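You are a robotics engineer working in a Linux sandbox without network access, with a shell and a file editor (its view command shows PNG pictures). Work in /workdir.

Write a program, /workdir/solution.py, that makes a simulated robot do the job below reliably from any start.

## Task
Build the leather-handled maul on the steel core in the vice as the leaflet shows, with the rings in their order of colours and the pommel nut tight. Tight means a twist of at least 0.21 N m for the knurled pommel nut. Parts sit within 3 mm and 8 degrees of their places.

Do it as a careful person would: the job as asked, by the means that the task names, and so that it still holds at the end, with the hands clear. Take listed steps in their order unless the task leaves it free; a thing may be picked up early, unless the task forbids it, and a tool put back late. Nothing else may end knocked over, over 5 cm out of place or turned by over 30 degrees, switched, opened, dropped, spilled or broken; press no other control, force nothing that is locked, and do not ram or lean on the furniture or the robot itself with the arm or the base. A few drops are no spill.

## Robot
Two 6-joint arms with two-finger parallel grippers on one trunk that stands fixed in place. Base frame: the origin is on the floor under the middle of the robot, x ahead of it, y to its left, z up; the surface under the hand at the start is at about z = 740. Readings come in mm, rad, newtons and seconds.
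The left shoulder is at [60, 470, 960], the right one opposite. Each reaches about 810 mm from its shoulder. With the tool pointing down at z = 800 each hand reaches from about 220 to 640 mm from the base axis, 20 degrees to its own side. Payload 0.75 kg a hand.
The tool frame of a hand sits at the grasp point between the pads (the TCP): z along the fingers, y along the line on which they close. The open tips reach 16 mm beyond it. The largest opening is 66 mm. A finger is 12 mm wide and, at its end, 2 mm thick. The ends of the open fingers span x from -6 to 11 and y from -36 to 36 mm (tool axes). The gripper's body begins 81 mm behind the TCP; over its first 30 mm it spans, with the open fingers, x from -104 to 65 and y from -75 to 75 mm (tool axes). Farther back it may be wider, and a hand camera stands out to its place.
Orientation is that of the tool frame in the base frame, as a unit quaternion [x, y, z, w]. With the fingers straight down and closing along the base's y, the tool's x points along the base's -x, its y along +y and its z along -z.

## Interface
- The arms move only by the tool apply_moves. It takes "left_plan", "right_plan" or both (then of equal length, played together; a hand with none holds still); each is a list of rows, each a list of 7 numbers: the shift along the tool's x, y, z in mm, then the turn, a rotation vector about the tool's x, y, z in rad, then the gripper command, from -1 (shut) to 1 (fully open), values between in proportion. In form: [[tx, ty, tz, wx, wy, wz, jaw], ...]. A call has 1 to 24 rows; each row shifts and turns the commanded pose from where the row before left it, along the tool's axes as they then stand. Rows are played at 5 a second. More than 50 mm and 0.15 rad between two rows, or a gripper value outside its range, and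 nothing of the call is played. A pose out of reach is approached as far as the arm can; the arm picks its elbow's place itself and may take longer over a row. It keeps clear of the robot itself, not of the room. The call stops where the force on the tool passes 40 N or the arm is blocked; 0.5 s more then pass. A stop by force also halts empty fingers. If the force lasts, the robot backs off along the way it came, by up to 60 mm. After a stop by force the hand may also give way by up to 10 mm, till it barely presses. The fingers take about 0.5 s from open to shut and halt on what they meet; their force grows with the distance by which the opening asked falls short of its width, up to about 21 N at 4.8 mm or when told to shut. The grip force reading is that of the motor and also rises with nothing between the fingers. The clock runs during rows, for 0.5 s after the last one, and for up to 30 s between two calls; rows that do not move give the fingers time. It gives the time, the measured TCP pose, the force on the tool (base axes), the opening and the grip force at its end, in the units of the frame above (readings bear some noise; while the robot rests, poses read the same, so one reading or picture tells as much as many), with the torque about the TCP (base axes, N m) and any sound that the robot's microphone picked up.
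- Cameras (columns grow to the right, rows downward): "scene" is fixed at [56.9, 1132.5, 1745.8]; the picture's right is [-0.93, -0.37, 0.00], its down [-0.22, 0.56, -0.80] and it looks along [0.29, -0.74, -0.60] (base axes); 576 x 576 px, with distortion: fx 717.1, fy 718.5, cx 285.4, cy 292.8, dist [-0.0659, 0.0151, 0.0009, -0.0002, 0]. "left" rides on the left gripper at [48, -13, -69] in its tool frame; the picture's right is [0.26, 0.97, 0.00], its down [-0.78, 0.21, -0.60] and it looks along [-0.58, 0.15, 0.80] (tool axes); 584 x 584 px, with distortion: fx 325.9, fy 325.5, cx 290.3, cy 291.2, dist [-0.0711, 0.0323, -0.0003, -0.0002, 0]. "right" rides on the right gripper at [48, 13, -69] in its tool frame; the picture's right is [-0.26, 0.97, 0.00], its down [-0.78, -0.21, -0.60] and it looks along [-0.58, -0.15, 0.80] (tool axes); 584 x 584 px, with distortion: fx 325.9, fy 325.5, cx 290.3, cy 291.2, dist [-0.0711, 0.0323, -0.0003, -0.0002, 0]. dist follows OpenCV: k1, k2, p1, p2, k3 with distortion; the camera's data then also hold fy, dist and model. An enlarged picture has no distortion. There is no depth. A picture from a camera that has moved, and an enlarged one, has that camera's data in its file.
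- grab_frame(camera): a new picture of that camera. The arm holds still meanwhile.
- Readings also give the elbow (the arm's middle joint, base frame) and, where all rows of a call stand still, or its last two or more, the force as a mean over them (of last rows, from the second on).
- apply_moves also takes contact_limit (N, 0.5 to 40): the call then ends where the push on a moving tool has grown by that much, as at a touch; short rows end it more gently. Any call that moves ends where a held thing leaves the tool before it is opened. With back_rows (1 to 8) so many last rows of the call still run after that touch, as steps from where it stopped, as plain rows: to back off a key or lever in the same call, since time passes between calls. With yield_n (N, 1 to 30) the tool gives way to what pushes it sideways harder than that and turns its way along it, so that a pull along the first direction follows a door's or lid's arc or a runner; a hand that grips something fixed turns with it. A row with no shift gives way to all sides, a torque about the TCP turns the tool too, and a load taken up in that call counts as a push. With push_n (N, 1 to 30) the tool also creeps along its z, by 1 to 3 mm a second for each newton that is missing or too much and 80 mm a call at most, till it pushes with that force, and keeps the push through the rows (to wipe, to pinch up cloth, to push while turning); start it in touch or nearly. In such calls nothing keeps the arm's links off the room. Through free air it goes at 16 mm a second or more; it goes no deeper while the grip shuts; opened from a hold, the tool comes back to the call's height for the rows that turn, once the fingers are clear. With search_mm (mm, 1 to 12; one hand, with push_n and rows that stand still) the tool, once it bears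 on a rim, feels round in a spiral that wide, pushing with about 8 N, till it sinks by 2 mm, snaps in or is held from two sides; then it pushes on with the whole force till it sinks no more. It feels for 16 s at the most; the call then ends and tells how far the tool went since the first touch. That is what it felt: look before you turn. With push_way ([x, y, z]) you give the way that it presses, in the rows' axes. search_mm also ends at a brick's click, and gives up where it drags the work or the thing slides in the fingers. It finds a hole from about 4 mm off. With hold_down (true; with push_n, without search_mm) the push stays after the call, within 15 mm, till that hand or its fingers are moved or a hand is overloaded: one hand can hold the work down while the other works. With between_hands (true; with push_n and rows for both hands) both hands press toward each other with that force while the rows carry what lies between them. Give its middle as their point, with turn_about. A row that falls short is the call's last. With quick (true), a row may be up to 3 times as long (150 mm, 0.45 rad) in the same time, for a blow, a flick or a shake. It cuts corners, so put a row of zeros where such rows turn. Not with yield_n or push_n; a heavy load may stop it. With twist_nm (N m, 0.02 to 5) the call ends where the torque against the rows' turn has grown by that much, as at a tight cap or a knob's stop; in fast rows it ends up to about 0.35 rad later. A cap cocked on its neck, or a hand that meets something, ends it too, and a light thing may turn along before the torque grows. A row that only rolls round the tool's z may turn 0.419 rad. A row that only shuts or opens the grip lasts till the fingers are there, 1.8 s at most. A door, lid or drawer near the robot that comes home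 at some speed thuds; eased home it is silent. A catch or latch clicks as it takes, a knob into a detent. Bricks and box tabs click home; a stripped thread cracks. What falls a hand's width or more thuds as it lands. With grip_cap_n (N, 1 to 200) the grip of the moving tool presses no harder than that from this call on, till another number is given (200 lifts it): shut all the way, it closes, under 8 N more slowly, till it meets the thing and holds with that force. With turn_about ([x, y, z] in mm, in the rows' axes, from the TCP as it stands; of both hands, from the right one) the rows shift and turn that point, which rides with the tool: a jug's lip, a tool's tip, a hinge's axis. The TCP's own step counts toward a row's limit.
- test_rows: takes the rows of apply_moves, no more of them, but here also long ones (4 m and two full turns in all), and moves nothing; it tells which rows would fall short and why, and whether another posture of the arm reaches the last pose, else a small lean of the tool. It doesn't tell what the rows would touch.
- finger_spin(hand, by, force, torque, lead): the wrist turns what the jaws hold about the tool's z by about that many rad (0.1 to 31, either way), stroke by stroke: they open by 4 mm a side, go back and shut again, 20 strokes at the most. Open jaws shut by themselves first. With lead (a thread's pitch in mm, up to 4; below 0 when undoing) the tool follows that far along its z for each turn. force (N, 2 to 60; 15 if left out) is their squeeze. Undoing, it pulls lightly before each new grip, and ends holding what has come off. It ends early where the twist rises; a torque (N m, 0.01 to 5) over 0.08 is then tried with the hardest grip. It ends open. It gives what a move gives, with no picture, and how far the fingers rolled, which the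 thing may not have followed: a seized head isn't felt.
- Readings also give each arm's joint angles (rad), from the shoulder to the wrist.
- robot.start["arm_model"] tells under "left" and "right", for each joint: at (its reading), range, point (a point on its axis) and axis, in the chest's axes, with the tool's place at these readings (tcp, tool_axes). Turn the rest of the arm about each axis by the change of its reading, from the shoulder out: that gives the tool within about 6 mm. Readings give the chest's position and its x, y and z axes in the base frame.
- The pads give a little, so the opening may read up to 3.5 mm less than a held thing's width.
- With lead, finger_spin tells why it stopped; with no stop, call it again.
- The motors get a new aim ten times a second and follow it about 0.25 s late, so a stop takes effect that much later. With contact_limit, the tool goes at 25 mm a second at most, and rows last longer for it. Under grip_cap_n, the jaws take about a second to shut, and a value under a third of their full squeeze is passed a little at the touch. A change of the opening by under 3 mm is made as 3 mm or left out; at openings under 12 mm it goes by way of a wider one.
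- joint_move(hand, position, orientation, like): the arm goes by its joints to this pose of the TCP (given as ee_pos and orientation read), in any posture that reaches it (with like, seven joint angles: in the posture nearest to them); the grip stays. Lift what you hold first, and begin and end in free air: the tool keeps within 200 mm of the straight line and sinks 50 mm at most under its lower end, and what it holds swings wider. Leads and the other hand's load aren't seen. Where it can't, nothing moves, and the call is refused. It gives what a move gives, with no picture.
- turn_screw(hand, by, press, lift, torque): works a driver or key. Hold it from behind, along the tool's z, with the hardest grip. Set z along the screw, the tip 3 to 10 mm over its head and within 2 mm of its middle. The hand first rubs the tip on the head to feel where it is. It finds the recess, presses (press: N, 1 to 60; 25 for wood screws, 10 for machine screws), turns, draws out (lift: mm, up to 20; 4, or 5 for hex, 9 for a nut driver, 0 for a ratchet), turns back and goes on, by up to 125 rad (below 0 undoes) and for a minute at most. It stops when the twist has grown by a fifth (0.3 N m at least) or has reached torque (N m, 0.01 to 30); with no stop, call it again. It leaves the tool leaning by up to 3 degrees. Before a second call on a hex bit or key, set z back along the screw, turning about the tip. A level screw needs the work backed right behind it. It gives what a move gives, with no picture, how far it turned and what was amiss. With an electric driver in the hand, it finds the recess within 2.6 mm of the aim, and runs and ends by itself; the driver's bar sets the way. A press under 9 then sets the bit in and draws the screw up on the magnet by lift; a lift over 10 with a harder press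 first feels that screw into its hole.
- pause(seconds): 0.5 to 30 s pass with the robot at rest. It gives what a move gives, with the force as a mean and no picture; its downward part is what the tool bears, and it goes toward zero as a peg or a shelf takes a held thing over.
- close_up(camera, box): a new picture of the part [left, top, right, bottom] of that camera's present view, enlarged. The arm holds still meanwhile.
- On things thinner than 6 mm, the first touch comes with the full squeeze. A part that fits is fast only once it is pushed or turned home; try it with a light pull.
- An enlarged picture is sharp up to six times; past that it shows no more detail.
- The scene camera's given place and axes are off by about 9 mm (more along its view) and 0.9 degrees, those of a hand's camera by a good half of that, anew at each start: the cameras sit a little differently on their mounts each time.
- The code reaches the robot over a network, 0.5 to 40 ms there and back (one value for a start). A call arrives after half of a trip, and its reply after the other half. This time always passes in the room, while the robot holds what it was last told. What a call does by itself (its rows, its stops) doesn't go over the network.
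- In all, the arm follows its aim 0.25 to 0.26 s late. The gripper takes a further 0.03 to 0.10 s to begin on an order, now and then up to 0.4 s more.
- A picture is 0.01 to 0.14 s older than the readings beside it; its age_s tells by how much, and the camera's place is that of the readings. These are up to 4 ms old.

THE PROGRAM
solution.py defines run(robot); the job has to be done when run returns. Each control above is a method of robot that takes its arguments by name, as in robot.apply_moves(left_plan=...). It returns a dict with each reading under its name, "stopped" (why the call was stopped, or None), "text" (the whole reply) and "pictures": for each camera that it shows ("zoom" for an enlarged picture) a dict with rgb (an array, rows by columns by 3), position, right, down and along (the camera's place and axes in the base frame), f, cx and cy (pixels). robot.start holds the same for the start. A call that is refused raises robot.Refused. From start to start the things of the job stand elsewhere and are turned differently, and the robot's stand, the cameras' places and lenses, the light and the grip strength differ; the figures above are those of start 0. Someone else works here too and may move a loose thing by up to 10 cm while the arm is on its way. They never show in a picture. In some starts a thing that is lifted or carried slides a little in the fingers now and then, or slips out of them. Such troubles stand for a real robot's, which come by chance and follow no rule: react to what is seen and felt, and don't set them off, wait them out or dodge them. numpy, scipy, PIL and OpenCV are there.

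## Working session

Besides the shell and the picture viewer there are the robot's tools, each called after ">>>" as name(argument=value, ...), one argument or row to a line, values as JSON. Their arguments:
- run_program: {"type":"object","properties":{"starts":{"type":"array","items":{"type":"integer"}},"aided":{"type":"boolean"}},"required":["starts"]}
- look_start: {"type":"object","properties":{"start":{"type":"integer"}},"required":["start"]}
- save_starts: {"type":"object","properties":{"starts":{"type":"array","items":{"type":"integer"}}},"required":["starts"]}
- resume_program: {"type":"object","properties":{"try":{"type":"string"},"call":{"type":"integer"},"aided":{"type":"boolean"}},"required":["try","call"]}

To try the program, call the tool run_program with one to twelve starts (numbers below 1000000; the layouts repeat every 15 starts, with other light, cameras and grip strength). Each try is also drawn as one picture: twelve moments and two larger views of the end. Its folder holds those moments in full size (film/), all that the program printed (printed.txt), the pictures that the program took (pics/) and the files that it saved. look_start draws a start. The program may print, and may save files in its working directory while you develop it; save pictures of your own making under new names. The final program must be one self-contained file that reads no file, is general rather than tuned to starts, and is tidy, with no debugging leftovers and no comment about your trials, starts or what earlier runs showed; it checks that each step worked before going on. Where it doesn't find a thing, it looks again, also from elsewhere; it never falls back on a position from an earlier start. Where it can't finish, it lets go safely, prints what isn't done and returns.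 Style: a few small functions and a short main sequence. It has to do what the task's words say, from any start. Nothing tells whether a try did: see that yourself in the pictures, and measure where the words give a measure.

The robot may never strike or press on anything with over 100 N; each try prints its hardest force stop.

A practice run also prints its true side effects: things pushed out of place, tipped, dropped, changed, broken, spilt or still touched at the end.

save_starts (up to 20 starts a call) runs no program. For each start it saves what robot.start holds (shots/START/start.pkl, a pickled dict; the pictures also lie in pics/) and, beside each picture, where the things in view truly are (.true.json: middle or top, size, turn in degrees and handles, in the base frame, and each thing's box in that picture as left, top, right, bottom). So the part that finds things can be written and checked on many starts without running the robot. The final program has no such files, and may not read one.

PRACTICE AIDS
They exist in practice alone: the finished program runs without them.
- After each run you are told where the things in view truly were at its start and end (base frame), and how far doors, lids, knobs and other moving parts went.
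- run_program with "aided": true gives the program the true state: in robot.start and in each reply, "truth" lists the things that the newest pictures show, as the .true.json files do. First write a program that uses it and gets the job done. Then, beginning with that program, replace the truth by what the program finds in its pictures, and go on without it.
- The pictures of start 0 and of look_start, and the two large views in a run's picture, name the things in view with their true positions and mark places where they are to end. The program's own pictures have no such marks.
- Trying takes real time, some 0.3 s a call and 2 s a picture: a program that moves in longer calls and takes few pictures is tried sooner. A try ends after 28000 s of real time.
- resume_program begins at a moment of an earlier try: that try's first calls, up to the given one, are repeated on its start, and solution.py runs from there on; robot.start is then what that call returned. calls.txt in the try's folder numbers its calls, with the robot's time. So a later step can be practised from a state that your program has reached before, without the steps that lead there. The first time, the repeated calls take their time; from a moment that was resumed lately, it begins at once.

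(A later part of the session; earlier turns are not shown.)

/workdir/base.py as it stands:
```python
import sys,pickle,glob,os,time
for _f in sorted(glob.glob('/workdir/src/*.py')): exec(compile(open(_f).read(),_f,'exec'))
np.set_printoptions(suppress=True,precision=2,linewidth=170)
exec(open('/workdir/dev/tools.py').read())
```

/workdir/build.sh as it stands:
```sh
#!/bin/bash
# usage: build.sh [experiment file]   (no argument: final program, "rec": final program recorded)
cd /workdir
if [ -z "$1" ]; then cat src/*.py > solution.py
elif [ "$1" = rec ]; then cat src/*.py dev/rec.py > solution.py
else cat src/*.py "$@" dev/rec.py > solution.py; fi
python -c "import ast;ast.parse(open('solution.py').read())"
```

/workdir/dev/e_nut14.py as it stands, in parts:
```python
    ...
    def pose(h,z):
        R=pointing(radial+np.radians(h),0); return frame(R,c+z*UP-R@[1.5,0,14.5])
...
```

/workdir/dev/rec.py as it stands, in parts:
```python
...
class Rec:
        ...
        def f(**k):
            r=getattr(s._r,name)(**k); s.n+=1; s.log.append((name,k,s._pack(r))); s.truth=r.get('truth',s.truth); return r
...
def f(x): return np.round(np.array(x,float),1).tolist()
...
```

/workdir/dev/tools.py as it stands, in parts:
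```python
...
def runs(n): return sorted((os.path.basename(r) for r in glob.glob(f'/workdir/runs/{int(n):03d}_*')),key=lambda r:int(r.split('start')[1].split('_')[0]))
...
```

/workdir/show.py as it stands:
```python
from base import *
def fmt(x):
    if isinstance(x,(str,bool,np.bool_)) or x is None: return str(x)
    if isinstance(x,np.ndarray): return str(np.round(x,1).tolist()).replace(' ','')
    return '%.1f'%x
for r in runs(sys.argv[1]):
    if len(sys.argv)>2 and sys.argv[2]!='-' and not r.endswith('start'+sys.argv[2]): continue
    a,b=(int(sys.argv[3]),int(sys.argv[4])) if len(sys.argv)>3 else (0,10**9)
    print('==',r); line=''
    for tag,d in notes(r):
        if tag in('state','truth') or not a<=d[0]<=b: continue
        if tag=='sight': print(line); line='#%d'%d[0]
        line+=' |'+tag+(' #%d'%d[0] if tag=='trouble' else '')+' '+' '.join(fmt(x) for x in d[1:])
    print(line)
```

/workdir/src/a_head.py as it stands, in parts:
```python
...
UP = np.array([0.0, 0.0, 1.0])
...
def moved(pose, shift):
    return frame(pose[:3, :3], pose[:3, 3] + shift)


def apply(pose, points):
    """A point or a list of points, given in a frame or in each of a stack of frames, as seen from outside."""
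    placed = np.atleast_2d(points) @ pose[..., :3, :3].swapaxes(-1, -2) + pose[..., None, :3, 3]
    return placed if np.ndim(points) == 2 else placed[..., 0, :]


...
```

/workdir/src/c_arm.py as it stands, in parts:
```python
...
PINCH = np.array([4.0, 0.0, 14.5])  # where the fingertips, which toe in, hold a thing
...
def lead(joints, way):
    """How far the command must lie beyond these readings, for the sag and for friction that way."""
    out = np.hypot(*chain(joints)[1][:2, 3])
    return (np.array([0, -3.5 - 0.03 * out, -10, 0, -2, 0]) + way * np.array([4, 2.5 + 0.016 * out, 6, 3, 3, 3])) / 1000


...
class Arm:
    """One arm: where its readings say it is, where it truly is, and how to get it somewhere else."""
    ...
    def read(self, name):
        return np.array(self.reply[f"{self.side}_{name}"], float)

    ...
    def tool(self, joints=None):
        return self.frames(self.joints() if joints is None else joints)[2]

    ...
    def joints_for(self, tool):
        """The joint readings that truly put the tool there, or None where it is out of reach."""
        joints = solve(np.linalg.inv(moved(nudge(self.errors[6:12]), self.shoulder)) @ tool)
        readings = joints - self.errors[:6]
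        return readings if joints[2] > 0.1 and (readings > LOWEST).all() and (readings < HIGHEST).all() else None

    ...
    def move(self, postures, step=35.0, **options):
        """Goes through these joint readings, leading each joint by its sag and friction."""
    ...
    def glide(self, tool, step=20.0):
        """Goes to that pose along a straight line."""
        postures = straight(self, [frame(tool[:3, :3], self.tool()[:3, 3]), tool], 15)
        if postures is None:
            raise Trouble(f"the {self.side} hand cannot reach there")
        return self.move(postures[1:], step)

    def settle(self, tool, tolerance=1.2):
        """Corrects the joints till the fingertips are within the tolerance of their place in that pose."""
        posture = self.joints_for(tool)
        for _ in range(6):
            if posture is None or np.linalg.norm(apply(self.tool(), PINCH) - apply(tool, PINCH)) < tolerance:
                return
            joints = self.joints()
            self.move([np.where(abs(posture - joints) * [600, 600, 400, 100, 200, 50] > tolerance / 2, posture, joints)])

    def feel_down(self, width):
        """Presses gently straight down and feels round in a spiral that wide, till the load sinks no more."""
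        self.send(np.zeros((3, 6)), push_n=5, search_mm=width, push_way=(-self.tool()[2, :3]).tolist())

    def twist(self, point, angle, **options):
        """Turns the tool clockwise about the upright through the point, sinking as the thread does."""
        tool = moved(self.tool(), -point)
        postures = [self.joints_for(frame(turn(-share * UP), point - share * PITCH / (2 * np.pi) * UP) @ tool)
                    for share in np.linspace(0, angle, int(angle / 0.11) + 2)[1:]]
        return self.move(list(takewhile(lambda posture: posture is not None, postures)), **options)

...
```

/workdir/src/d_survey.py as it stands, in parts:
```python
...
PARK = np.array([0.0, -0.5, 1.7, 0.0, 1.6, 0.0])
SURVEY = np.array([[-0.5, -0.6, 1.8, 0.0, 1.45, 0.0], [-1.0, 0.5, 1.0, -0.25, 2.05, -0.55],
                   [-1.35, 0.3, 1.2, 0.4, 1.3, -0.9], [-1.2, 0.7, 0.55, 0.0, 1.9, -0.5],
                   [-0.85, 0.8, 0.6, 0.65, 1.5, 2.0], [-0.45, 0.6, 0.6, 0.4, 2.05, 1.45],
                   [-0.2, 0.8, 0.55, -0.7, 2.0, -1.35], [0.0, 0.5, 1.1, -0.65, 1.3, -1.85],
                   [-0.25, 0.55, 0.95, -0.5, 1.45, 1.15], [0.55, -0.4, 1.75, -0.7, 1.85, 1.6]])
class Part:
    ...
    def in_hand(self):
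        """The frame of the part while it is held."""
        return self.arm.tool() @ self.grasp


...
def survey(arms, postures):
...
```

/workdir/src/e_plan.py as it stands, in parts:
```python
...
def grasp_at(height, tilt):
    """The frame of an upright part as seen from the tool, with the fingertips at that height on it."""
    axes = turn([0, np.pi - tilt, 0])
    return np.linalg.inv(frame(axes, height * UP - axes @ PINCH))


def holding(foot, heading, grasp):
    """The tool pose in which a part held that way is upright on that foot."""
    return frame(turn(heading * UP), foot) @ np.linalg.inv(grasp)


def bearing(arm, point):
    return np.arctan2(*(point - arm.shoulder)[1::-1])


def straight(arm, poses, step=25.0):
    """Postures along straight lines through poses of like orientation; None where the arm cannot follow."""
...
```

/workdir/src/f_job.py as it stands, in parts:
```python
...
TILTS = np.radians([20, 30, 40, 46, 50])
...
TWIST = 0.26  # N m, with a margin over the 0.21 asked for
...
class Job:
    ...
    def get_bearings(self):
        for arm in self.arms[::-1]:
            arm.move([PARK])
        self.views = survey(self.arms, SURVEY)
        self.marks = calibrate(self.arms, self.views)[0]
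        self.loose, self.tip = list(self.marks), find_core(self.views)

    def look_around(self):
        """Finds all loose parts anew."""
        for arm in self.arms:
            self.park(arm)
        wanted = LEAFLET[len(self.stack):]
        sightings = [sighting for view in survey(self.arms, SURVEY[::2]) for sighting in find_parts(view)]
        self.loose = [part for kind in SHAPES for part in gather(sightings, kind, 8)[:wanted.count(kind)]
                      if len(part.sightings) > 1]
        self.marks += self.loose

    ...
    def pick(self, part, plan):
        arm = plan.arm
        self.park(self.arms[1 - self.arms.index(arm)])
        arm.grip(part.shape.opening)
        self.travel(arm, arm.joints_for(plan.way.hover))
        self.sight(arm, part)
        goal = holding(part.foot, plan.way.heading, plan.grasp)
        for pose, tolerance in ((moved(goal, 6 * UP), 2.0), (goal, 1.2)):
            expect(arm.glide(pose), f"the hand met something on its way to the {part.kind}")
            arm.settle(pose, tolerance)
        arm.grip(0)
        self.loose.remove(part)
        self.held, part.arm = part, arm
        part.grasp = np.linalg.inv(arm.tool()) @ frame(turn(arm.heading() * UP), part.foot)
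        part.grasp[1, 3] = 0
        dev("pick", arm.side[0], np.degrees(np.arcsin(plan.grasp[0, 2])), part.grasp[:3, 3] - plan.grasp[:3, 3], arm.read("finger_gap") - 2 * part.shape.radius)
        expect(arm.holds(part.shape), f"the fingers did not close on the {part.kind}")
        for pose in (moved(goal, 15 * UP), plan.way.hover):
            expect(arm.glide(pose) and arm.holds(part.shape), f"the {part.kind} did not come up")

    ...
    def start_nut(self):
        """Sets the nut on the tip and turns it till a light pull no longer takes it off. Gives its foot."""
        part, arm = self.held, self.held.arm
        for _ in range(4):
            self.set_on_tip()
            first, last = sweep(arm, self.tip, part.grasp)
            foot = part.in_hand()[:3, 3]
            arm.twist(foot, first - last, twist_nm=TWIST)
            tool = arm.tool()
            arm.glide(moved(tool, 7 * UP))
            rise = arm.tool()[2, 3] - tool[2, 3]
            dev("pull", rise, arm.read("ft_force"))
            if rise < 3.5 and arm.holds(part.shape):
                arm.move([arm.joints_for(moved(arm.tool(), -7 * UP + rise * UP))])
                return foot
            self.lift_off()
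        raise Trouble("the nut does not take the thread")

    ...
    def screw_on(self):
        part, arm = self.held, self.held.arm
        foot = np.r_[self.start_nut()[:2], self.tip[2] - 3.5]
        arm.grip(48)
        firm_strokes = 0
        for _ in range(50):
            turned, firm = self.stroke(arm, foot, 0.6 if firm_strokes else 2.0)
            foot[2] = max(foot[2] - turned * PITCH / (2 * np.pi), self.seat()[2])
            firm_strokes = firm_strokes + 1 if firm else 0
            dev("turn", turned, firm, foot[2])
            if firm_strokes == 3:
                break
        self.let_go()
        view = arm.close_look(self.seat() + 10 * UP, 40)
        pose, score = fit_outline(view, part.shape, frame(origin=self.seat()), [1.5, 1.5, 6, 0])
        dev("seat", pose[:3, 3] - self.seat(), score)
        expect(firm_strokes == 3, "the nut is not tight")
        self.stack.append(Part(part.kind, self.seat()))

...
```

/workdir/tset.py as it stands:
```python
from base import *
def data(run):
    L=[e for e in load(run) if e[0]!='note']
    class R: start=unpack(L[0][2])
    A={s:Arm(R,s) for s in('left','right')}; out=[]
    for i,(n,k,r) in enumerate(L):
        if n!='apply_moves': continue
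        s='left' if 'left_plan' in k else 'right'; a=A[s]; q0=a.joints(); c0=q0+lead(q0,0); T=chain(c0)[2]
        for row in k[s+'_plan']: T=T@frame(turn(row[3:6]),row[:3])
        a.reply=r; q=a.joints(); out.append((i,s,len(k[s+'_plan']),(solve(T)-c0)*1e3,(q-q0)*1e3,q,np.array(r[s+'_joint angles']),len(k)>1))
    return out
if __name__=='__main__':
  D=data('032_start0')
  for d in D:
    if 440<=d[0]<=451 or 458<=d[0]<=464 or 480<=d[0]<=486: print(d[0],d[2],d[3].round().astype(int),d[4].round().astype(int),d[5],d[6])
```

>>> run_program(
  starts=[0],
  aided=true,
)

```text
start 0: the program ran to its end; ended at 76 s after 89 calls; force stops 0; side effects: none; picture: runs/033_start0/film.png
truly, at the start (base frame, mm): wide brass washer middle [306.0, 114.0, 744.0], turned -59.0 degrees; maul head middle [439.0, 413.0, 775.0], turned -57.0 degrees; tapered brass ferrule middle [582.0, -34.0, 748.0], turned -111.0 degrees; leather handle ring middle [398.0, -26.0, 747.0], turned 73.0 degrees; leather handle ring middle [331.0, -34.0, 747.0], turned 64.0 degrees; leather handle ring middle [639.0, 68.0, 747.0], turned -12.0 degrees; leather handle ring middle [486.0, 289.0, 747.0], turned -86.0 degrees; leather handle ring middle [625.0, 275.0, 747.0], turned -153.0 degrees; leather handle ring middle [374.0, 268.0, 747.0], turned 91.0 degrees; leather handle ring middle [496.0, -56.0, 747.0], turned -60.0 degrees; steel butt ring middle [384.0, 61.0, 745.0], turned 169.0 degrees; knurled pommel nut middle [547.0, 134.0, 751.0], turned -38.0 degrees
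truly, at the end (base frame, mm): wide brass washer middle [306.0, 114.0, 744.0], turned -59.0 degrees; maul head middle [439.0, 413.0, 775.0], turned -57.0 degrees; tapered brass ferrule middle [582.0, -34.0, 748.0], turned -111.0 degrees; leather handle ring middle [398.0, -26.0, 747.0], turned 73.0 degrees; leather handle ring middle [331.0, -34.0, 747.0], turned 64.0 degrees; leather handle ring middle [639.0, 68.0, 747.0], turned -12.0 degrees; leather handle ring middle [486.0, 289.0, 747.0], turned -86.0 degrees; leather handle ring middle [625.0, 275.0, 747.0], turned -153.0 degrees; leather handle ring middle [374.0, 268.0, 747.0], turned 91.0 degrees; leather handle ring middle [496.0, -56.0, 747.0], turned -60.0 degrees; steel butt ring middle [384.0, 61.0, 745.0], turned 169.0 degrees; knurled pommel nut middle [547.0, 134.0, 751.0], turned -38.0 degrees
big [-2,12,0,-8,-6,-3] [-2,12,0,-8,-6,-3] [-2,12,-1,-8,-5,-3] [-2,11,1,-6,-8,-4] [-2,12,0,-6,-7,-4] [-2,12,0,-6,-7,-4] [-3,12,-1,-6,-7,-4]
[0,0,-0.06,0,0.06,0] [0,-1,2,-1,7,1] [-1,-1,2,2,7,0] [-1,0,1,2,8,0] [-1,0,1,2,8,0] [0,-1,2,2,8,1] [0,0,0,1,8,1] [0,0,-1,1,9,1]
[0,0,0.02,0,-0.02,0] [0,1,-5,2,-3,-1] [0,1,-4,2,-4,-2] [0,1,-3,2,-5,-2] [0,0,0,3,-7,-3] [0,0,1,3,-7,-3] [1,1,-1,1,-6,-2] [0,1,0,1,-6,-2]
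[0,0,-0.01,0,0.01,0] [0,1,5,-2,1,0] [0,0,5,-3,0,1] [0,0,5,-3,1,1] [0,1,4,-3,1,1] [0,1,3,-3,2,1] [0,2,2,-3,2,1] [0,2,1,-4,3,2]
[0,0.01,0,0,0,0] [0,-8,2,2,-2,-2] [0,-8,2,2,-2,-2] [-1,-8,2,2,-2,-3] [-1,-7,1,2,-2,-2] [-1,-7,1,2,-2,-2] [-1,-7,1,2,-2,-2] [-1,-7,1,2,-2,-2]
[0,-0.01,0,0,0,0] [0,6,-1,0,-1,0] [0,5,1,0,-1,0] [0,5,0,0,-1,0] [0,5,-1,0,0,0] [0,5,-1,0,0,1] [0,5,-2,-1,1,1] [0,6,-4,-1,2,0]
[0,0,0,0,-0.01,0] [0,-3,3,1,-10,0] [0,-3,3,1,-9,1] [0,-3,3,1,-9,1] [0,-3,2,1,-8,1] [0,-4,2,1,-8,2] [0,-3,1,0,-7,0] [1,-4,2,-1,-8,1]
[0,0,0,0,0.01,0] [-1,-1,3,4,3,-1] [-1,-1,3,4,3,-1] [-1,-2,3,4,3,-1] [-1,-2,3,4,3,-1] [-1,-2,2,4,4,-1] [-1,0,0,6,7,-3] [-2,0,0,6,7,-3]
[0.01,0,0,0,0,0] [3,-1,0,-1,0,1] [3,-1,-1,-2,1,1] [3,-1,-1,-2,1,2] [3,-1,-1,-2,1,2] [3,-2,1,0,-1,1] [3,-4,3,0,-1,1] [3,-4,2,0,-1,1]
[0,0,0,0.01,0,0] [1,2,-2,0,-5,-1] [1,1,-1,0,-6,-1] [1,1,-1,0,-6,-1] [1,1,-1,0,-6,-1] [2,1,-1,0,-6,0] [2,0,0,0,-6,-1] [2,0,0,0,-6,0]
[0,0,0,-0.01,0,0] [0,-2,2,-6,3,-2] [0,-2,2,-6,3,-1] [0,-2,2,-6,4,-1] [0,-2,2,-6,4,-1] [0,-2,1,-6,4,-1] [0,-2,1,-6,4,-1] [1,-2,1,-6,4,0]
```

```bash
cd /workdir; cat > tplay.py <<'E'
from tset import *
def fit(D):
  for j in range(6):
    res=[]
    for w in np.arange(0,20,1.):
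        err=[]
        for side in('left','right'):
            e=0
            for d in D:
                if d[1]!=side: continue
                if d[7]: e=0; skip=2; continue
                dc,dq=d[3][j],d[4][j]
                if d[2]>4: e=np.clip(e+dc,-w,w) ; continue
                e2=np.clip(e+dc,-w,w); p=e+dc-e2; e=e2
                if d[2]==4 and abs(d[3]).max()<70: err.append(dq-p)
        res.append(np.mean(np.abs(err)))
    print(j,np.round(res,1)[:18],len(err))
fit(data(runs(sys.argv[1])[0]))
E
python tplay.py 32
```

```text
0 [2.6 2.2 1.8 1.4 1.1 1.  1.2 1.4 1.4 1.5 1.5 1.5 1.5 1.5 1.4 1.5 1.5 1.5] 129
1 [6.7 6.2 5.7 5.2 4.7 4.3 3.8 3.3 2.9 2.6 2.4 2.2 2.1 2.  2.  2.  2.1 2.2] 129
2 [6.3 5.5 4.9 4.3 3.9 3.6 3.5 3.8 4.2 4.5 4.7 4.8 4.9 5.  5.  5.1 5.1 5.2] 129
3 [4.4 4.6 4.9 5.3 5.7 6.2 6.6 7.  7.2 7.4 7.4 7.5 7.5 7.6 7.6 7.6 7.7 7.7] 129
4 [3.8 3.9 4.2 4.8 5.5 6.2 6.8 7.2 7.4 7.6 7.6 7.7 7.8 7.9 8.  8.1 8.2 8.2] 129
5 [3.8 3.8 3.8 3.8 3.8 3.9 4.  4.1 4.2 4.3 4.4 4.4 4.5 4.5 4.6 4.6 4.7 4.7] 129
```

```bash
cd /workdir; python - <<'E'
import re
s=open('src/c_arm.py').read()
s=s.replace("way * np.array([4, 2.5 + 0.016 * out, 6, 3, 3, 3])","way * np.array([4.5, 3 + 0.017 * out, 6, 0, 0, 0])")
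old=s[s.index("    def settle(self"):s.index("    def feel_down")]
new='''    def settle(self, tool, tolerance=1.2):
        """Shifts the hand till the fingertips are within the tolerance of their place in that pose."""
        for _ in range(6):
            miss = apply(tool, PINCH) - apply(self.tool(), PINCH)
            posture = self.joints_for(moved(self.tool(), 0.9 * miss))
            if posture is None or np.linalg.norm(miss) < tolerance:
                return
            self.move([posture])

'''
s=s.replace(old,new); open('src/c_arm.py','w').write(s)
E
cat > dev/e_rest.py <<'E'
def run(robot):
    a=Arm(robot,'left'); a.move([PARK]); rng=np.random.default_rng(0)
    for i in range(24):
        while True:
            p=np.array([rng.uniform(300,600),rng.uniform(250,450),rng.uniform(880,980)]); T=holding(p,bearing(a,p)+rng.uniform(-1,1),grasp_at(5,rng.choice(TILTS)))
            H=moved(T,35*UP-45*T[:3,2])
            if straight(a,[T,H]): break
        a.move([a.joints_for(H)]); a.glide(T); out=[]
        for k in range(5):
            miss=apply(T,PINCH)-apply(a.tool(),PINCH); out.append(np.linalg.norm(miss))
            if out[-1]<1.0: break
            a.move([a.joints_for(moved(a.tool(),0.9*miss))])
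        print(f(out),end=' ')
E
./build.sh dev/e_rest.py
```

```text
(no output)
```

>>> run_program(
  starts=[0],
  aided=true,
)

```text
start 0: the program ran to its end; ended at 221 s after 109 calls; force stops 0; side effects: none; picture: runs/034_start0/film.png
truly, at the start (base frame, mm): wide brass washer middle [306.0, 114.0, 744.0], turned -59.0 degrees; maul head middle [439.0, 413.0, 775.0], turned -57.0 degrees; tapered brass ferrule middle [582.0, -34.0, 748.0], turned -111.0 degrees; leather handle ring middle [398.0, -26.0, 747.0], turned 73.0 degrees; leather handle ring middle [331.0, -34.0, 747.0], turned 64.0 degrees; leather handle ring middle [639.0, 68.0, 747.0], turned -12.0 degrees; leather handle ring middle [486.0, 289.0, 747.0], turned -86.0 degrees; leather handle ring middle [625.0, 275.0, 747.0], turned -153.0 degrees; leather handle ring middle [374.0, 268.0, 747.0], turned 91.0 degrees; leather handle ring middle [496.0, -56.0, 747.0], turned -60.0 degrees; steel butt ring middle [384.0, 61.0, 745.0], turned 169.0 degrees; knurled pommel nut middle [547.0, 134.0, 751.0], turned -38.0 degrees
truly, at the end (base frame, mm): wide brass washer middle [306.0, 114.0, 744.0], turned -59.0 degrees; maul head middle [439.0, 413.0, 775.0], turned -57.0 degrees; tapered brass ferrule middle [582.0, -34.0, 748.0], turned -111.0 degrees; leather handle ring middle [398.0, -26.0, 747.0], turned 73.0 degrees; leather handle ring middle [331.0, -34.0, 747.0], turned 64.0 degrees; leather handle ring middle [639.0, 68.0, 747.0], turned -12.0 degrees; leather handle ring middle [486.0, 289.0, 747.0], turned -86.0 degrees; leather handle ring middle [625.0, 275.0, 747.0], turned -153.0 degrees; leather handle ring middle [374.0, 268.0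, 747.0], turned 91.0 degrees; leather handle ring middle [496.0, -56.0, 747.0], turned -60.0 degrees; steel butt ring middle [384.0, 61.0, 745.0], turned 169.0 degrees; knurled pommel nut middle [547.0, 134.0, 751.0], turned -38.0 degrees
[2.8, 2.0, 2.7, 0.6] [2.8, 2.3, 1.6, 1.5, 1.4] [3.0, 1.3, 1.0, 0.9] [2.9, 2.4, 0.5] [1.9, 1.3, 1.1, 2.1, 1.6] [1.0] [1.3, 1.3, 0.4] [2.9, 1.8, 1.0] [1.9, 2.2, 0.9] [2.9, 1.6, 1.3, 0.5] [2.3, 0.9] [2.2, 2.5, 1.0] [2.2, 2.4, 1.2, 1.3, 1.4] [3.5, 1.2, 0.6] [2.2, 1.5, 1.4, 1.6, 0.5] [1.8, 1.4, 1.8, 0.7] [1.8, 0.9] [2.8, 0.3] [2.1, 1.7, 1.2, 1.3, 1.0] [3.9, 1.0] [4.5, 0.7] [1.4, 0.7] [2.2, 0.8] [1.6, 1.3, 1.2, 0.6]
```

```bash
cd /workdir; python - <<'E'
s=open('src/f_job.py').read()
s=s.replace("survey(self.arms, SURVEY[::2])","survey(self.arms, SURVEY)")
s=s.replace("(goal, 1.2)):","(goal, 1.4)):")
s=s.replace("""            foot = part.in_hand()[:3, 3]
            arm.twist(foot, first - last, twist_nm=TWIST)""","""            arm.twist(self.tip, first - last, twist_nm=TWIST)""")
s=s.replace("                return foot\n","                return\n").replace("takes it off. Gives its foot.","takes it off.")
s=s.replace("""        foot = np.r_[self.start_nut()[:2], self.tip[2] - 3.5]
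""","""        self.start_nut()
        foot = self.tip - 3.5 * UP
""")
open('src/f_job.py','w').write(s)
E
./build.sh rec
```

```text
(no output)
```

>>> run_program(
  starts=[1,2,4,5],
  aided=true,
)

```text
start 1: the program ran to its end; ended at 817 s after 380 calls; force stops 0; side effects: none; picture: runs/035_start1/film.png
truly, at the start (base frame, mm): wide brass washer middle [367.0, 208.0, 744.0], turned 120.0 degrees; maul head middle [463.0, 351.0, 775.0], turned -81.0 degrees; tapered brass ferrule middle [370.0, -83.0, 748.0], turned -142.0 degrees; leather handle ring middle [461.0, -103.0, 747.0], turned -51.0 degrees; leather handle ring middle [567.0, 393.0, 747.0], turned 90.0 degrees; leather handle ring middle [540.0, 101.0, 747.0], turned 168.0 degrees; leather handle ring middle [271.0, 242.0, 747.0], turned -169.0 degrees; leather handle ring middle [364.0, 374.0, 747.0], turned 55.0 degrees; leather handle ring middle [439.0, 57.0, 747.0], turned 95.0 degrees; leather handle ring middle [612.0, 78.0, 747.0], turned -28.0 degrees; steel butt ring middle [561.0, 196.0, 745.0], turned -43.0 degrees; knurled pommel nut middle [628.0, -45.0, 751.0], turned -172.0 degrees
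truly, at the end (base frame, mm): wide brass washer middle [465.0, 170.0, 778.0], turned -165.0 degrees; maul head middle [465.0, 170.0, 818.0], turned -42.0 degrees; tapered brass ferrule middle [465.0, 170.0, 861.0], turned -118.0 degrees; leather handle ring middle [465.0, 170.0, 876.0], turned -45.0 degrees; leather handle ring middle [465.0, 170.0, 890.0], turned 98.0 degrees; leather handle ring middle [540.0, 101.0, 747.0], turned 168.0 degrees; leather handle ring middle [465.0, 170.0, 918.0], turned -112.0 degrees; leather handle ring middle [465.0, 170.0, 904.0], turned 84.0 degrees; leather handle ring middle [439.0, 57.0, 747.0], turned 95.0 degrees; leather handle ring middle [612.0, 78.0, 747.0], turned -28.0 degrees; steel butt ring middle [561.0, 196.0, 745.0], turned -43.0 degrees; knurled pommel nut middle [628.0, -45.0, 751.0], turned -172.0 degrees; dog collar middle [440.0, -462.0, 755.0], turned -90.0 degrees
Trouble: no hand can get at the teal ring
Trouble: no hand can get at the teal ring
Trouble: no hand can get at the teal ring
Trouble: no hand can get at the teal ring
Trouble: no hand can get at the teal ring
Stopped: no hand can get at the teal ring. Not done: teal ring, black ring, brown ring, butt ring, nut.

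start 2: the program ran to its end; ended at 1143 s after 463 calls; force stops 0; side effects: none; picture: runs/035_start2/film.png
truly, at the start (base frame, mm): wide brass washer middle [374.0, 196.0, 744.0], turned -49.0 degrees; maul head middle [599.0, 220.0, 775.0], turned -80.0 degrees; tapered brass ferrule middle [307.0, 35.0, 748.0], turned -175.0 degrees; leather handle ring middle [249.0, -60.0, 747.0], turned -172.0 degrees; leather handle ring middle [570.0, 1.0, 747.0], turned -176.0 degrees; leather handle ring middle [626.0, 32.0, 747.0], turned -44.0 degrees; leather handle ring middle [466.0, -98.0, 747.0], turned -119.0 degrees; leather handle ring middle [293.0, 257.0, 747.0], turned 118.0 degrees; leather handle ring middle [321.0, -116.0, 747.0], turned -144.0 degrees; leather handle ring middle [466.0, 129.0, 747.0], turned -170.0 degrees; steel butt ring middle [565.0, -89.0, 745.0], turned 105.0 degrees; knurled pommel nut middle [384.0, -3.0, 751.0], turned -81.0 degrees
truly, at the end (base frame, mm): wide brass washer middle [465.0, 20.0, 778.0], turned -56.0 degrees; maul head middle [465.0, 20.0, 818.0], turned -39.0 degrees; tapered brass ferrule middle [465.0, 20.0, 861.0], turned -116.0 degrees; leather handle ring middle [465.0, 20.0, 959.0], turned -116.0 degrees; leather handle ring middle [465.0, 20.0, 946.0], turned 155.0 degrees; leather handle ring middle [465.0, 20.0, 932.0], turned -29.0 degrees; leather handle ring middle [465.0, 20.0, 918.0], turned -147.0 degrees; leather handle ring middle [465.0, 20.0, 904.0], turned 148.0 degrees; leather handle ring middle [465.0, 20.0, 890.0], turned -125.0 degrees; leather handle ring middle [465.0, 20.0, 876.0], turned -161.0 degrees; steel butt ring middle [465.0, 20.0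, 971.0], turned 125.0 degrees; knurled pommel nut middle [465.0, 20.0, 988.0], turned -156.0 degrees
The maul is built and its nut is tight.

start 4: the program ran to its end; ended at 572 s after 252 calls; force stops 0; side effects: none; picture: runs/035_start4/film.png
truly, at the start (base frame, mm): wide brass washer middle [471.0, -274.0, 744.0], turned 51.0 degrees; maul head middle [378.0, -83.0, 775.0], turned -91.0 degrees; tapered brass ferrule middle [598.0, -354.0, 748.0], turned 166.0 degrees; leather handle ring middle [374.0, 11.0, 747.0], turned 60.0 degrees; leather handle ring middle [471.0, 238.0, 747.0], turned 162.0 degrees; leather handle ring middle [285.0, -374.0, 747.0], turned 52.0 degrees; leather handle ring middle [623.0, -247.0, 747.0], turned -59.0 degrees; leather handle ring middle [455.0, 90.0, 747.0], turned -97.0 degrees; leather handle ring middle [486.0, -413.0, 747.0], turned 111.0 degrees; leather handle ring middle [576.0, -103.0, 747.0], turned -98.0 degrees; steel butt ring middle [549.0, -231.0, 745.0], turned -39.0 degrees; knurled pommel nut middle [352.0, -294.0, 751.0], turned 48.0 degrees
truly, at the end (base frame, mm): wide brass washer middle [465.0, -130.0, 778.0], turned 78.0 degrees; maul head middle [465.0, -130.0, 818.0], turned -101.0 degrees; tapered brass ferrule middle [465.0, -130.0, 861.0], turned -154.0 degrees; leather handle ring middle [465.0, -130.0, 876.0], turned 70.0 degrees; leather handle ring middle [465.0, -130.0, 946.0], turned 144.0 degrees; leather handle ring middle [465.0, -131.0, 932.0], turned 9.0 degrees; leather handle ring middle [465.0, -130.0, 918.0], turned -42.0 degrees; leather handle ring middle [465.0, -130.0, 904.0], turned -125.0 degrees; leather handle ring middle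 [465.0, -130.0, 890.0], turned -133.0 degrees; leather handle ring middle [555.0, -153.0, 747.0], turned -103.0 degrees; steel butt ring middle [549.0, -231.0, 745.0], turned -39.0 degrees; knurled pommel nut middle [352.0, -294.0, 751.0], turned 48.0 degrees
Trouble: the right hand stopped on its way (stopped in row 9 (right hand): the held thing left the tool; the commanded pose is now the measured one)
Stopped: the right hand cannot reach there. Not done: brown ring, butt ring, nut.

start 5: the program ran to its end; ended at 1344 s after 654 calls; force stops 0; side effects: none; picture: runs/035_start5/film.png
truly, at the start (base frame, mm): wide brass washer middle [287.0, 91.0, 744.0], turned -166.0 degrees; maul head middle [363.0, 293.0, 775.0], turned 152.0 degrees; tapered brass ferrule middle [658.0, -313.0, 748.0], turned -47.0 degrees; leather handle ring middle [312.0, -204.0, 747.0], turned 169.0 degrees; leather handle ring middle [368.0, -110.0, 747.0], turned 159.0 degrees; leather handle ring middle [489.0, -283.0, 747.0], turned 6.0 degrees; leather handle ring middle [531.0, -124.0, 747.0], turned 39.0 degrees; leather handle ring middle [460.0, 126.0, 747.0], turned -143.0 degrees; leather handle ring middle [561.0, 35.0, 747.0], turned -94.0 degrees; leather handle ring middle [410.0, 68.0, 747.0], turned 86.0 degrees; steel butt ring middle [454.0, -170.0, 745.0], turned 140.0 degrees; knurled pommel nut middle [401.0, -30.0, 751.0], turned 148.0 degrees
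truly, at the end (base frame, mm): wide brass washer middle [465.0, -30.0, 778.0], turned 150.0 degrees; maul head middle [465.0, -30.0, 818.0], turned 135.0 degrees; tapered brass ferrule middle [465.0, -30.0, 861.0], turned -3.0 degrees; leather handle ring middle [465.0, -30.0, 876.0], turned 174.0 degrees; leather handle ring middle [465.0, -30.0, 890.0], turned 144.0 degrees; leather handle ring middle [465.0, -29.0, 904.0], turned 152.0 degrees; leather handle ring middle [465.0, -29.0, 918.0], turned 2.0 degrees; leather handle ring middle [452.0, 120.0, 757.0], turned 163.0 degrees; leather handle ring middle [561.0, 35.0, 747.0], turned -94.0 degrees; leather handle ring middle [410.0, 68.0, 747.0], turned 86.0 degrees; steel butt ring middle [454.0, -170.0, 745.0], turned 140.0 degrees; knurled pommel nut middle [401.0, -30.0, 751.0], turned 148.0 degrees
Trouble: the left hand stopped on its way (stopped in row 7 (left hand): the held thing left the tool; the commanded pose is now the measured one)
Trouble: the left hand stopped on its way (stopped in row 5 (left hand): the held thing left the tool; the commanded pose is now the measured one)
Trouble: the teal ring is not where it was
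Trouble: the right hand stopped on its way (stopped in row 15 (right hand): the held thing left the tool; the commanded pose is now the measured one)
Trouble: no teal ring is in sight
Trouble: no teal ring is in sight
Trouble: no teal ring is in sight
Trouble: no teal ring is in sight
Trouble: no teal ring is in sight
Stopped: no teal ring is in sight. Not done: teal ring, black ring, brown ring, butt ring, nut.
```

```bash
cd /workdir; python show.py 35 | sed -e 's/|sight//; s/|pick//; s/ ring//' | cut -c1-420
```

```text
== 035_start1

#52  washer [0.4,0.3] 9.1 3.2  l -50.0 [0.6,0.0,0.1] -2.0 |grasp [-0.0,0.3,0.4] -0.0 14.6 |at [0.5,0.9,3.8] |in [0.4,-0.2,-14.5] |more 91.5 |grasp [-0.3,-0.0,0.1] 0.7 11.5 |end 0.4  |seat [-0.7,0.5,0.5] 9.3
#73  head [1.4,-0.4] 11.6 2.7  l -50.0 [0.5,0.0,0.6] -1.6 |grasp [-0.7,0.2,0.3] 0.2 8.1 |at [-0.4,0.9,3.7] |in [-0.4,0.0,-76.8] |grasp [-0.3,-0.1,0.1] 0.1 7.1 |end 1.1  |seat [0.1,-0.1,0.1] 9.8
#93  ferrule [0.0,0.0] 8.3 3.4  l -40.0 [1.3,0.0,-0.6] -1.6 |grasp [0.6,0.2,-0.1] -0.5 10.5 |at [-0.5,-0.1,2.9] |in [0.8,-1.2,-14.8] |more 91.3 |grasp [-1.7,-0.1,0.7] 3.0 8.9 |end 1.1  |seat [-0.9,1.7,1.5] 8.6
#113  brown [0.0,0.4] 9.3 3.8  l -40.0 [0.4,0.0,0.6] -1.8 |grasp [-0.5,0.1,0.2] 0.1 12.5 |at [-0.5,-0.9,3.0] |in [-0.3,-0.1,-66.9] |grasp [0.5,-0.1,-0.2] -0.2 9.3 |end 0.0  |seat [-1.1,1.1,0.7] 8.8
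#132  black [0.4,-0.2] 12.1 2.9  l -30.0 [-1.2,0.0,0.0] -1.6 |grasp [-0.7,-0.0,0.3] 0.5 13.3 |at [0.2,-0.3,5.3] |in [-0.4,-0.3,-75.6] |grasp [0.3,0.0,-0.2] 0.1 10.9 |end 1.9  |seat [0.2,-0.6,-0.3] 10.5
#150  teal [0.1,-0.1] 13.5 3.3  l -30.0 [0.5,0.0,-0.5] -1.2 |grasp [0.2,-0.0,0.7] 0.1 13.9 |at [1.2,0.6,4.4] |in [-0.2,-0.4,-75.4] |grasp [-0.6,-0.0,0.1] 3.0 9.3 |end 2.4  |seat [-0.4,-0.2,-0.1] 10.9
#168  red [-0.3,-0.0] 10.8 3.2  l -30.0 [-0.6,0.0,-1.2] -1.8 |grasp [-0.1,-0.0,-4.6] 0.1 14.5 |grasp [-0.0,0.0,-0.0] 0.3 15.1 |at [-0.4,-0.8,4.3] |in [0.2,-0.6,-68.6] |grasp [-0.1,0.0,-0.0] 0.6 9.4 |end 1.0  |seat [0.2,-0.5,-0.2] 10.5 |trouble #185  |trouble #234  |trouble #282  |trouble #330  |trouble #378 
== 035_start2

#52  washer [0.1,0.4] 12.0 2.7  l -50.0 [0.6,0.0,-1.2] -2.3 |grasp [0.6,0.1,-0.4] -0.5 17.2 |at [0.3,-0.9,3.0] |in [-0.5,0.3,-62.4] |grasp [-0.1,-0.1,0.0] -0.5 13.3 |end -0.4  |seat [0.2,0.8,-0.2] 8.9
#73  head [0.6,0.0] 14.1 2.3  l -50.0 [-0.6,0.0,0.1] -1.6 |grasp [1.0,-0.2,0.3] -0.8 8.5 |at [0.0,0.2,5.0] |in [4.1,-0.9,-20.3] |grasp [-3.2,0.0,0.2] 2.8 8.2 |end -1.0  |seat [0.9,1.1,-0.6] 10.6
#96  ferrule [0.4,-0.1] 7.1 2.7  l -50.0 [0.3,0.0,-0.5] -0.6 |grasp [0.1,0.0,-1.0] -0.5 15.5 |at [0.0,-0.3,4.7] |in [-0.2,0.9,-65.3] |grasp [-0.3,-0.1,0.1] -0.4 10.5 |end 0.6  |seat [-0.5,1.1,0.4] 9.2
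#117  brown [0.0,0.2] 8.2 2.9  l -40.0 [1.8,0.0,-0.9] -1.3 |grasp [1.3,-0.0,1.0] -0.5 11.3 |at [0.0,0.6,3.5] |in [1.1,-1.0,-10.0] |more 14.3 |more 14.5 |more 21.5 |grasp [-2.0,-0.0,0.5] 10.8 9.5 |end 5.1  |seat [-1.8,2.7,0.5] 7.8
#142  black [-0.2,1.0] 8.1 2.2  l -30.0 [2.1,0.0,-0.3] -1.8 |grasp [2.1,-0.0,-0.2] -0.3 12.5 |at [-0.9,-0.4,4.1] |in [0.6,0.8,-57.3] |grasp [0.1,-0.0,-0.1] -0.3 10.2 |end -0.6  |seat [0.7,0.5,-0.7] 8.2
#164  teal [-0.2,0.6] 11.7 2.7  l -40.0 [0.5,0.0,-1.3] -2.1 |grasp [0.6,-0.0,0.1] -0.2 13.6 |at [-0.3,-1.2,4.1] |in [0.1,0.8,-60.4] |grasp [0.2,0.0,-0.1] -0.3 9.6 |end -0.4  |seat [0.3,0.1,-0.3] 10.1
#184  red [0.3,0.7] 10.0 3.2  r -30.0 [0.4,0.0,-0.2] -2.1 |grasp [0.3,0.2,-0.3] 0.3 14.6 |at [-0.1,0.5,4.1] |in [0.4,1.9,-60.4] |grasp [0.3,-0.0,-0.2] -0.0 9.8 |end -0.5  |seat [0.7,1.7,-0.0] 9.5
#206  teal [-0.5,0.3] 9.7 2.6  l -46.0 [0.6,0.0,-0.7] -1.4 |grasp [0.6,-0.2,-0.1] 0.1 15.3 |at [0.7,0.5,3.4] |in [0.5,0.2,-14.5] |more 60.0 |grasp [0.5,0.1,-0.3] 0.8 8.3 |end -0.1  |seat [-0.2,0.8,-0.2] 10.5
#233  black [-0.0,0.3] 9.8 3.1  r -46.0 [-0.1,0.0,0.0] -1.9 |grasp [-0.8,0.4,0.2] 0.4 17.4 |at [0.8,-0.8,3.5] |in [0.0,0.7,-49.3] |grasp [-0.2,0.2,0.0] 0.6 8.8 |end 0.7  |seat [0.2,0.9,0.4] 10.2
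#255  brown [0.2,0.6] 8.6 3.0  l -40.0 [0.7,0.0,-0.3] -1.5 |grasp [0.9,-0.1,-0.3] 0.0 12.9 |at [0.4,0.9,3.0] |in [-0.7,2.2,-35.5] |grasp [0.7,0.1,0.1] 2.6 7.7 |end 0.4  |seat [0.2,1.1,-0.1] 9.7
#277  butt [-0.1,0.5] 13.2 3.3  r -30.0 [0.1,0.0,0.0] -1.4 |grasp [0.4,-0.1,-0.1] -0.6 15.1 |at [0.7,-0.5,3.1] |in [1.8,2.6,-22.4] |grasp [-3.3,0.2,1.4] 4.4 11.5 |end 0.6  |seat [-0.0,0.7,0.3] 11.6
#300  nut [-0.7,0.1] 5.1 2.1  l -40.0 [0.0,0.0,-0.0] -0.7 |grasp [-0.2,-0.2,0.0] 0.0 10.0 |at [-0.3,-0.0,4.1] |in [0.5,0.3,-2.2] |pull 0.2 [-8.6,5.2,-3.8] |turn 1.4 False 984.4 |turn 1.4 False 984.0 |turn 1.4 False 983.7 |turn 1.4 False 983.4 |turn 1.4 False 983.0 |turn 1.4 False 982.7 |turn 1.4 False 982.4 |turn 1.4 False 982.0 |turn 1.4 False 981.7 |turn 1.4 False 981.4 |turn 1.4 False 981.1 |turn 1.4 False 980.7 |
== 035_start4

#52  washer [1.4,1.2] 11.4 2.8  r -50.0 [0.3,0.0,-0.4] -0.7 |grasp [0.0,0.6,-0.1] -0.2 13.1 |at [0.0,0.1,3.7] |in [-0.8,0.1,-75.5] |grasp [-0.8,0.1,0.1] 5.1 10.0 |end 2.3  |seat [-1.2,-0.4,0.5] 9.1
#74  head [-0.2,0.3] 12.6 1.9  r -50.0 [1.5,0.0,-0.2] -0.6 |grasp [2.5,-0.2,0.4] -0.2 7.1 |at [0.1,0.0,3.0] |in [1.4,-0.2,-73.7] |grasp [-0.8,0.2,0.1] 0.1 8.4 |end 1.8  |seat [0.1,-0.2,-0.5] 9.2
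#94  ferrule [-0.2,0.6] 10.5 3.2  r -50.0 [0.6,0.0,-0.9] -0.5 |grasp [1.0,0.2,-0.2] -0.5 14.8 |at [0.8,-0.8,4.8] |in [-0.2,-0.1,-59.8] |grasp [-0.3,-0.3,0.0] 1.8 11.2 |end 1.0  |seat [-0.8,-0.3,0.4] 8.9
#113  brown [-0.2,0.3] 11.6 3.0  r -50.0 [-0.5,0.0,-0.5] -1.2 |grasp [-1.2,0.6,0.7] 0.3 11.9 |at [-0.0,0.1,3.0] |in [-1.9,-0.1,-73.1] |grasp [0.5,-0.3,-0.1] 1.5 10.1 |end 3.5  |seat [-0.0,-0.2,-0.3] 10.9
#132  black [-0.4,0.4] 9.1 2.2  r -30.0 [0.8,0.0,-0.5] -1.3 |grasp [0.5,0.3,-0.3] 0.5 14.7 |at [-0.3,0.5,3.0] |in [-0.1,0.2,-60.6] |grasp [0.1,0.0,-0.1] 0.6 11.5 |end -0.0  |seat [-0.1,0.2,-0.0] 10.2 |room 7.9 2.0
#152  teal [0.2,0.7] 13.2 2.9  r -30.0 [0.3,0.0,-0.6] -1.2 |grasp [0.2,0.2,-0.1] 0.1 14.4 |at [0.2,-0.6,4.4] |in [-0.5,-0.3,-72.4] |grasp [0.1,-0.1,-0.1] -0.2 9.7 |end 2.6  |seat [-0.3,0.1,0.0] 11.0
#170  red [-0.2,0.5] 10.2 2.3  r -20.0 [-1.0,0.0,-0.6] -1.7 |grasp [0.3,0.0,-0.4] 0.7 12.3 |at [0.9,-0.7,3.0] |in [-0.6,-0.2,-14.8] |more 77.8 |grasp [-0.3,0.0,-0.2] 3.2 9.9 |end 0.3  |seat [0.2,0.6,-0.3] 9.7
#193  teal [-0.2,0.8] 13.5 2.8  r -30.0 [0.5,0.0,0.7] -1.2 |grasp [-0.5,0.1,0.0] -0.1 13.9 |at [-0.6,-0.8,3.7] |in [-0.2,-0.1,-64.2] |grasp [-0.2,-0.0,0.1] 0.6 10.2 |end 0.1  |seat [-0.5,-0.2,-0.1] 11.9
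#213  black [1.1,0.6] 12.8 2.8  l -50.0 [1.0,0.0,-0.5] -1.3 |grasp [-0.0,0.1,1.2] -0.7 11.3 |at [-0.0,-1.0,3.9] |in [0.2,-0.8,-11.9] |more 14.7 |more 22.7 |grasp [-3.3,-0.5,0.1] 11.9 10.5 |end 18.1  |seat [-0.6,0.9,-0.4] 10.1
#241  brown [0.1,0.7] 8.4 3.1  r -40.0 [0.7,0.0,-0.2] -1.7 |trouble #248 
== 035_start5

#52  washer [0.7,1.3] 8.8 3.1  r -50.0 [0.9,0.0,-0.8] -0.8 |grasp [-0.2,0.6,0.2] -0.2 13.9 |at [0.1,0.1,4.7] |in [-1.0,-0.4,-65.5] |grasp [0.1,-0.0,-0.0] 0.8 11.3 |end 4.6  |seat [-0.5,-0.5,0.8] 9.0
#74  head [6.2,-3.1] 8.2 3.0  l -50.0 [-0.9,0.0,0.1] -1.2 |grasp [-4.9,0.7,1.2] -0.5 10.2 |grasp [0.0,0.0,-0.0] -0.5 10.7 |at [1.0,-0.1,3.0] |in [1.1,-0.4,-53.9] |grasp [-1.5,-0.0,0.5] 1.5 9.0 |end 1.4  |seat [1.3,1.2,1.2] 11.1
#102  ferrule [0.7,-0.0] 9.9 3.4  r -40.0 [0.9,0.0,0.3] -0.8 |grasp [0.3,0.1,0.6] -0.8 14.5 |at [0.4,0.3,4.3] |in [0.5,1.2,-15.6] |more 92.3 |grasp [-0.3,-0.0,0.1] 0.2 10.8 |end 0.6  |seat [-1.7,0.9,1.7] 9.8
#127  brown [-0.2,1.2] 10.7 3.7  l -40.0 [-1.1,0.0,-0.8] -1.2 |trouble #142 
#198  brown [-0.6,-0.7] 10.3 3.7  l -40.0 [-0.7,0.0,-0.7] -1.8 |grasp [-0.9,0.8,-1.2] 1.6 15.1 |at [1.4,-0.1,4.3] |in [0.6,1.6,-51.5] |grasp [0.2,-0.0,-0.1] 1.3 11.4 |end 1.2  |seat [1.1,1.0,-0.8] 9.1
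#221  black [0.7,0.5] 14.0 3.1  l -40.0 [1.1,0.0,-0.1] -2.0 |grasp [-0.3,0.8,0.9] -0.2 14.5 |at [-0.5,-0.7,3.4] |in [0.6,1.2,-14.6] |more 62.9 |grasp [0.0,0.0,-0.0] 0.2 11.2 |end 1.5  |seat [0.9,0.6,1.0] 10.3
#246  teal [0.9,-0.8] 14.6 3.5  l -40.0 [1.0,0.0,-0.8] -1.6 |trouble #254 
#309  teal [4.7,11.3] 4.3 3.3 |trouble #309 
#363  teal [-0.1,0.2] 13.5 3.0  r -50.0 [-0.1,0.0,-0.5] -1.2 |trouble #369 
#423  teal [0.2,0.3] 14.2 3.2  r -30.0 [0.2,0.0,-1.4] -2.0 |grasp [0.5,0.2,-2.3] -0.8 15.7 |at [-0.3,0.3,3.3] |in [0.4,1.1,-60.3] |grasp [0.2,-0.0,-0.2] -0.8 11.3 |end 0.0  |seat [0.1,0.8,0.8] 11.8
#442  red [-0.2,-0.0] 11.6 3.1  r -30.0 [0.8,0.0,-0.2] -2.0 |grasp [0.7,0.2,0.4] -0.3 16.7 |at [0.3,-0.7,5.1] |in [-0.2,1.3,-59.8] |grasp [0.2,-0.0,-0.2] -0.4 12.0 |end 0.2  |seat [-0.0,1.0,0.3] 11.2 |trouble #459  |trouble #508  |trouble #556  |trouble #604  |trouble #652 
```

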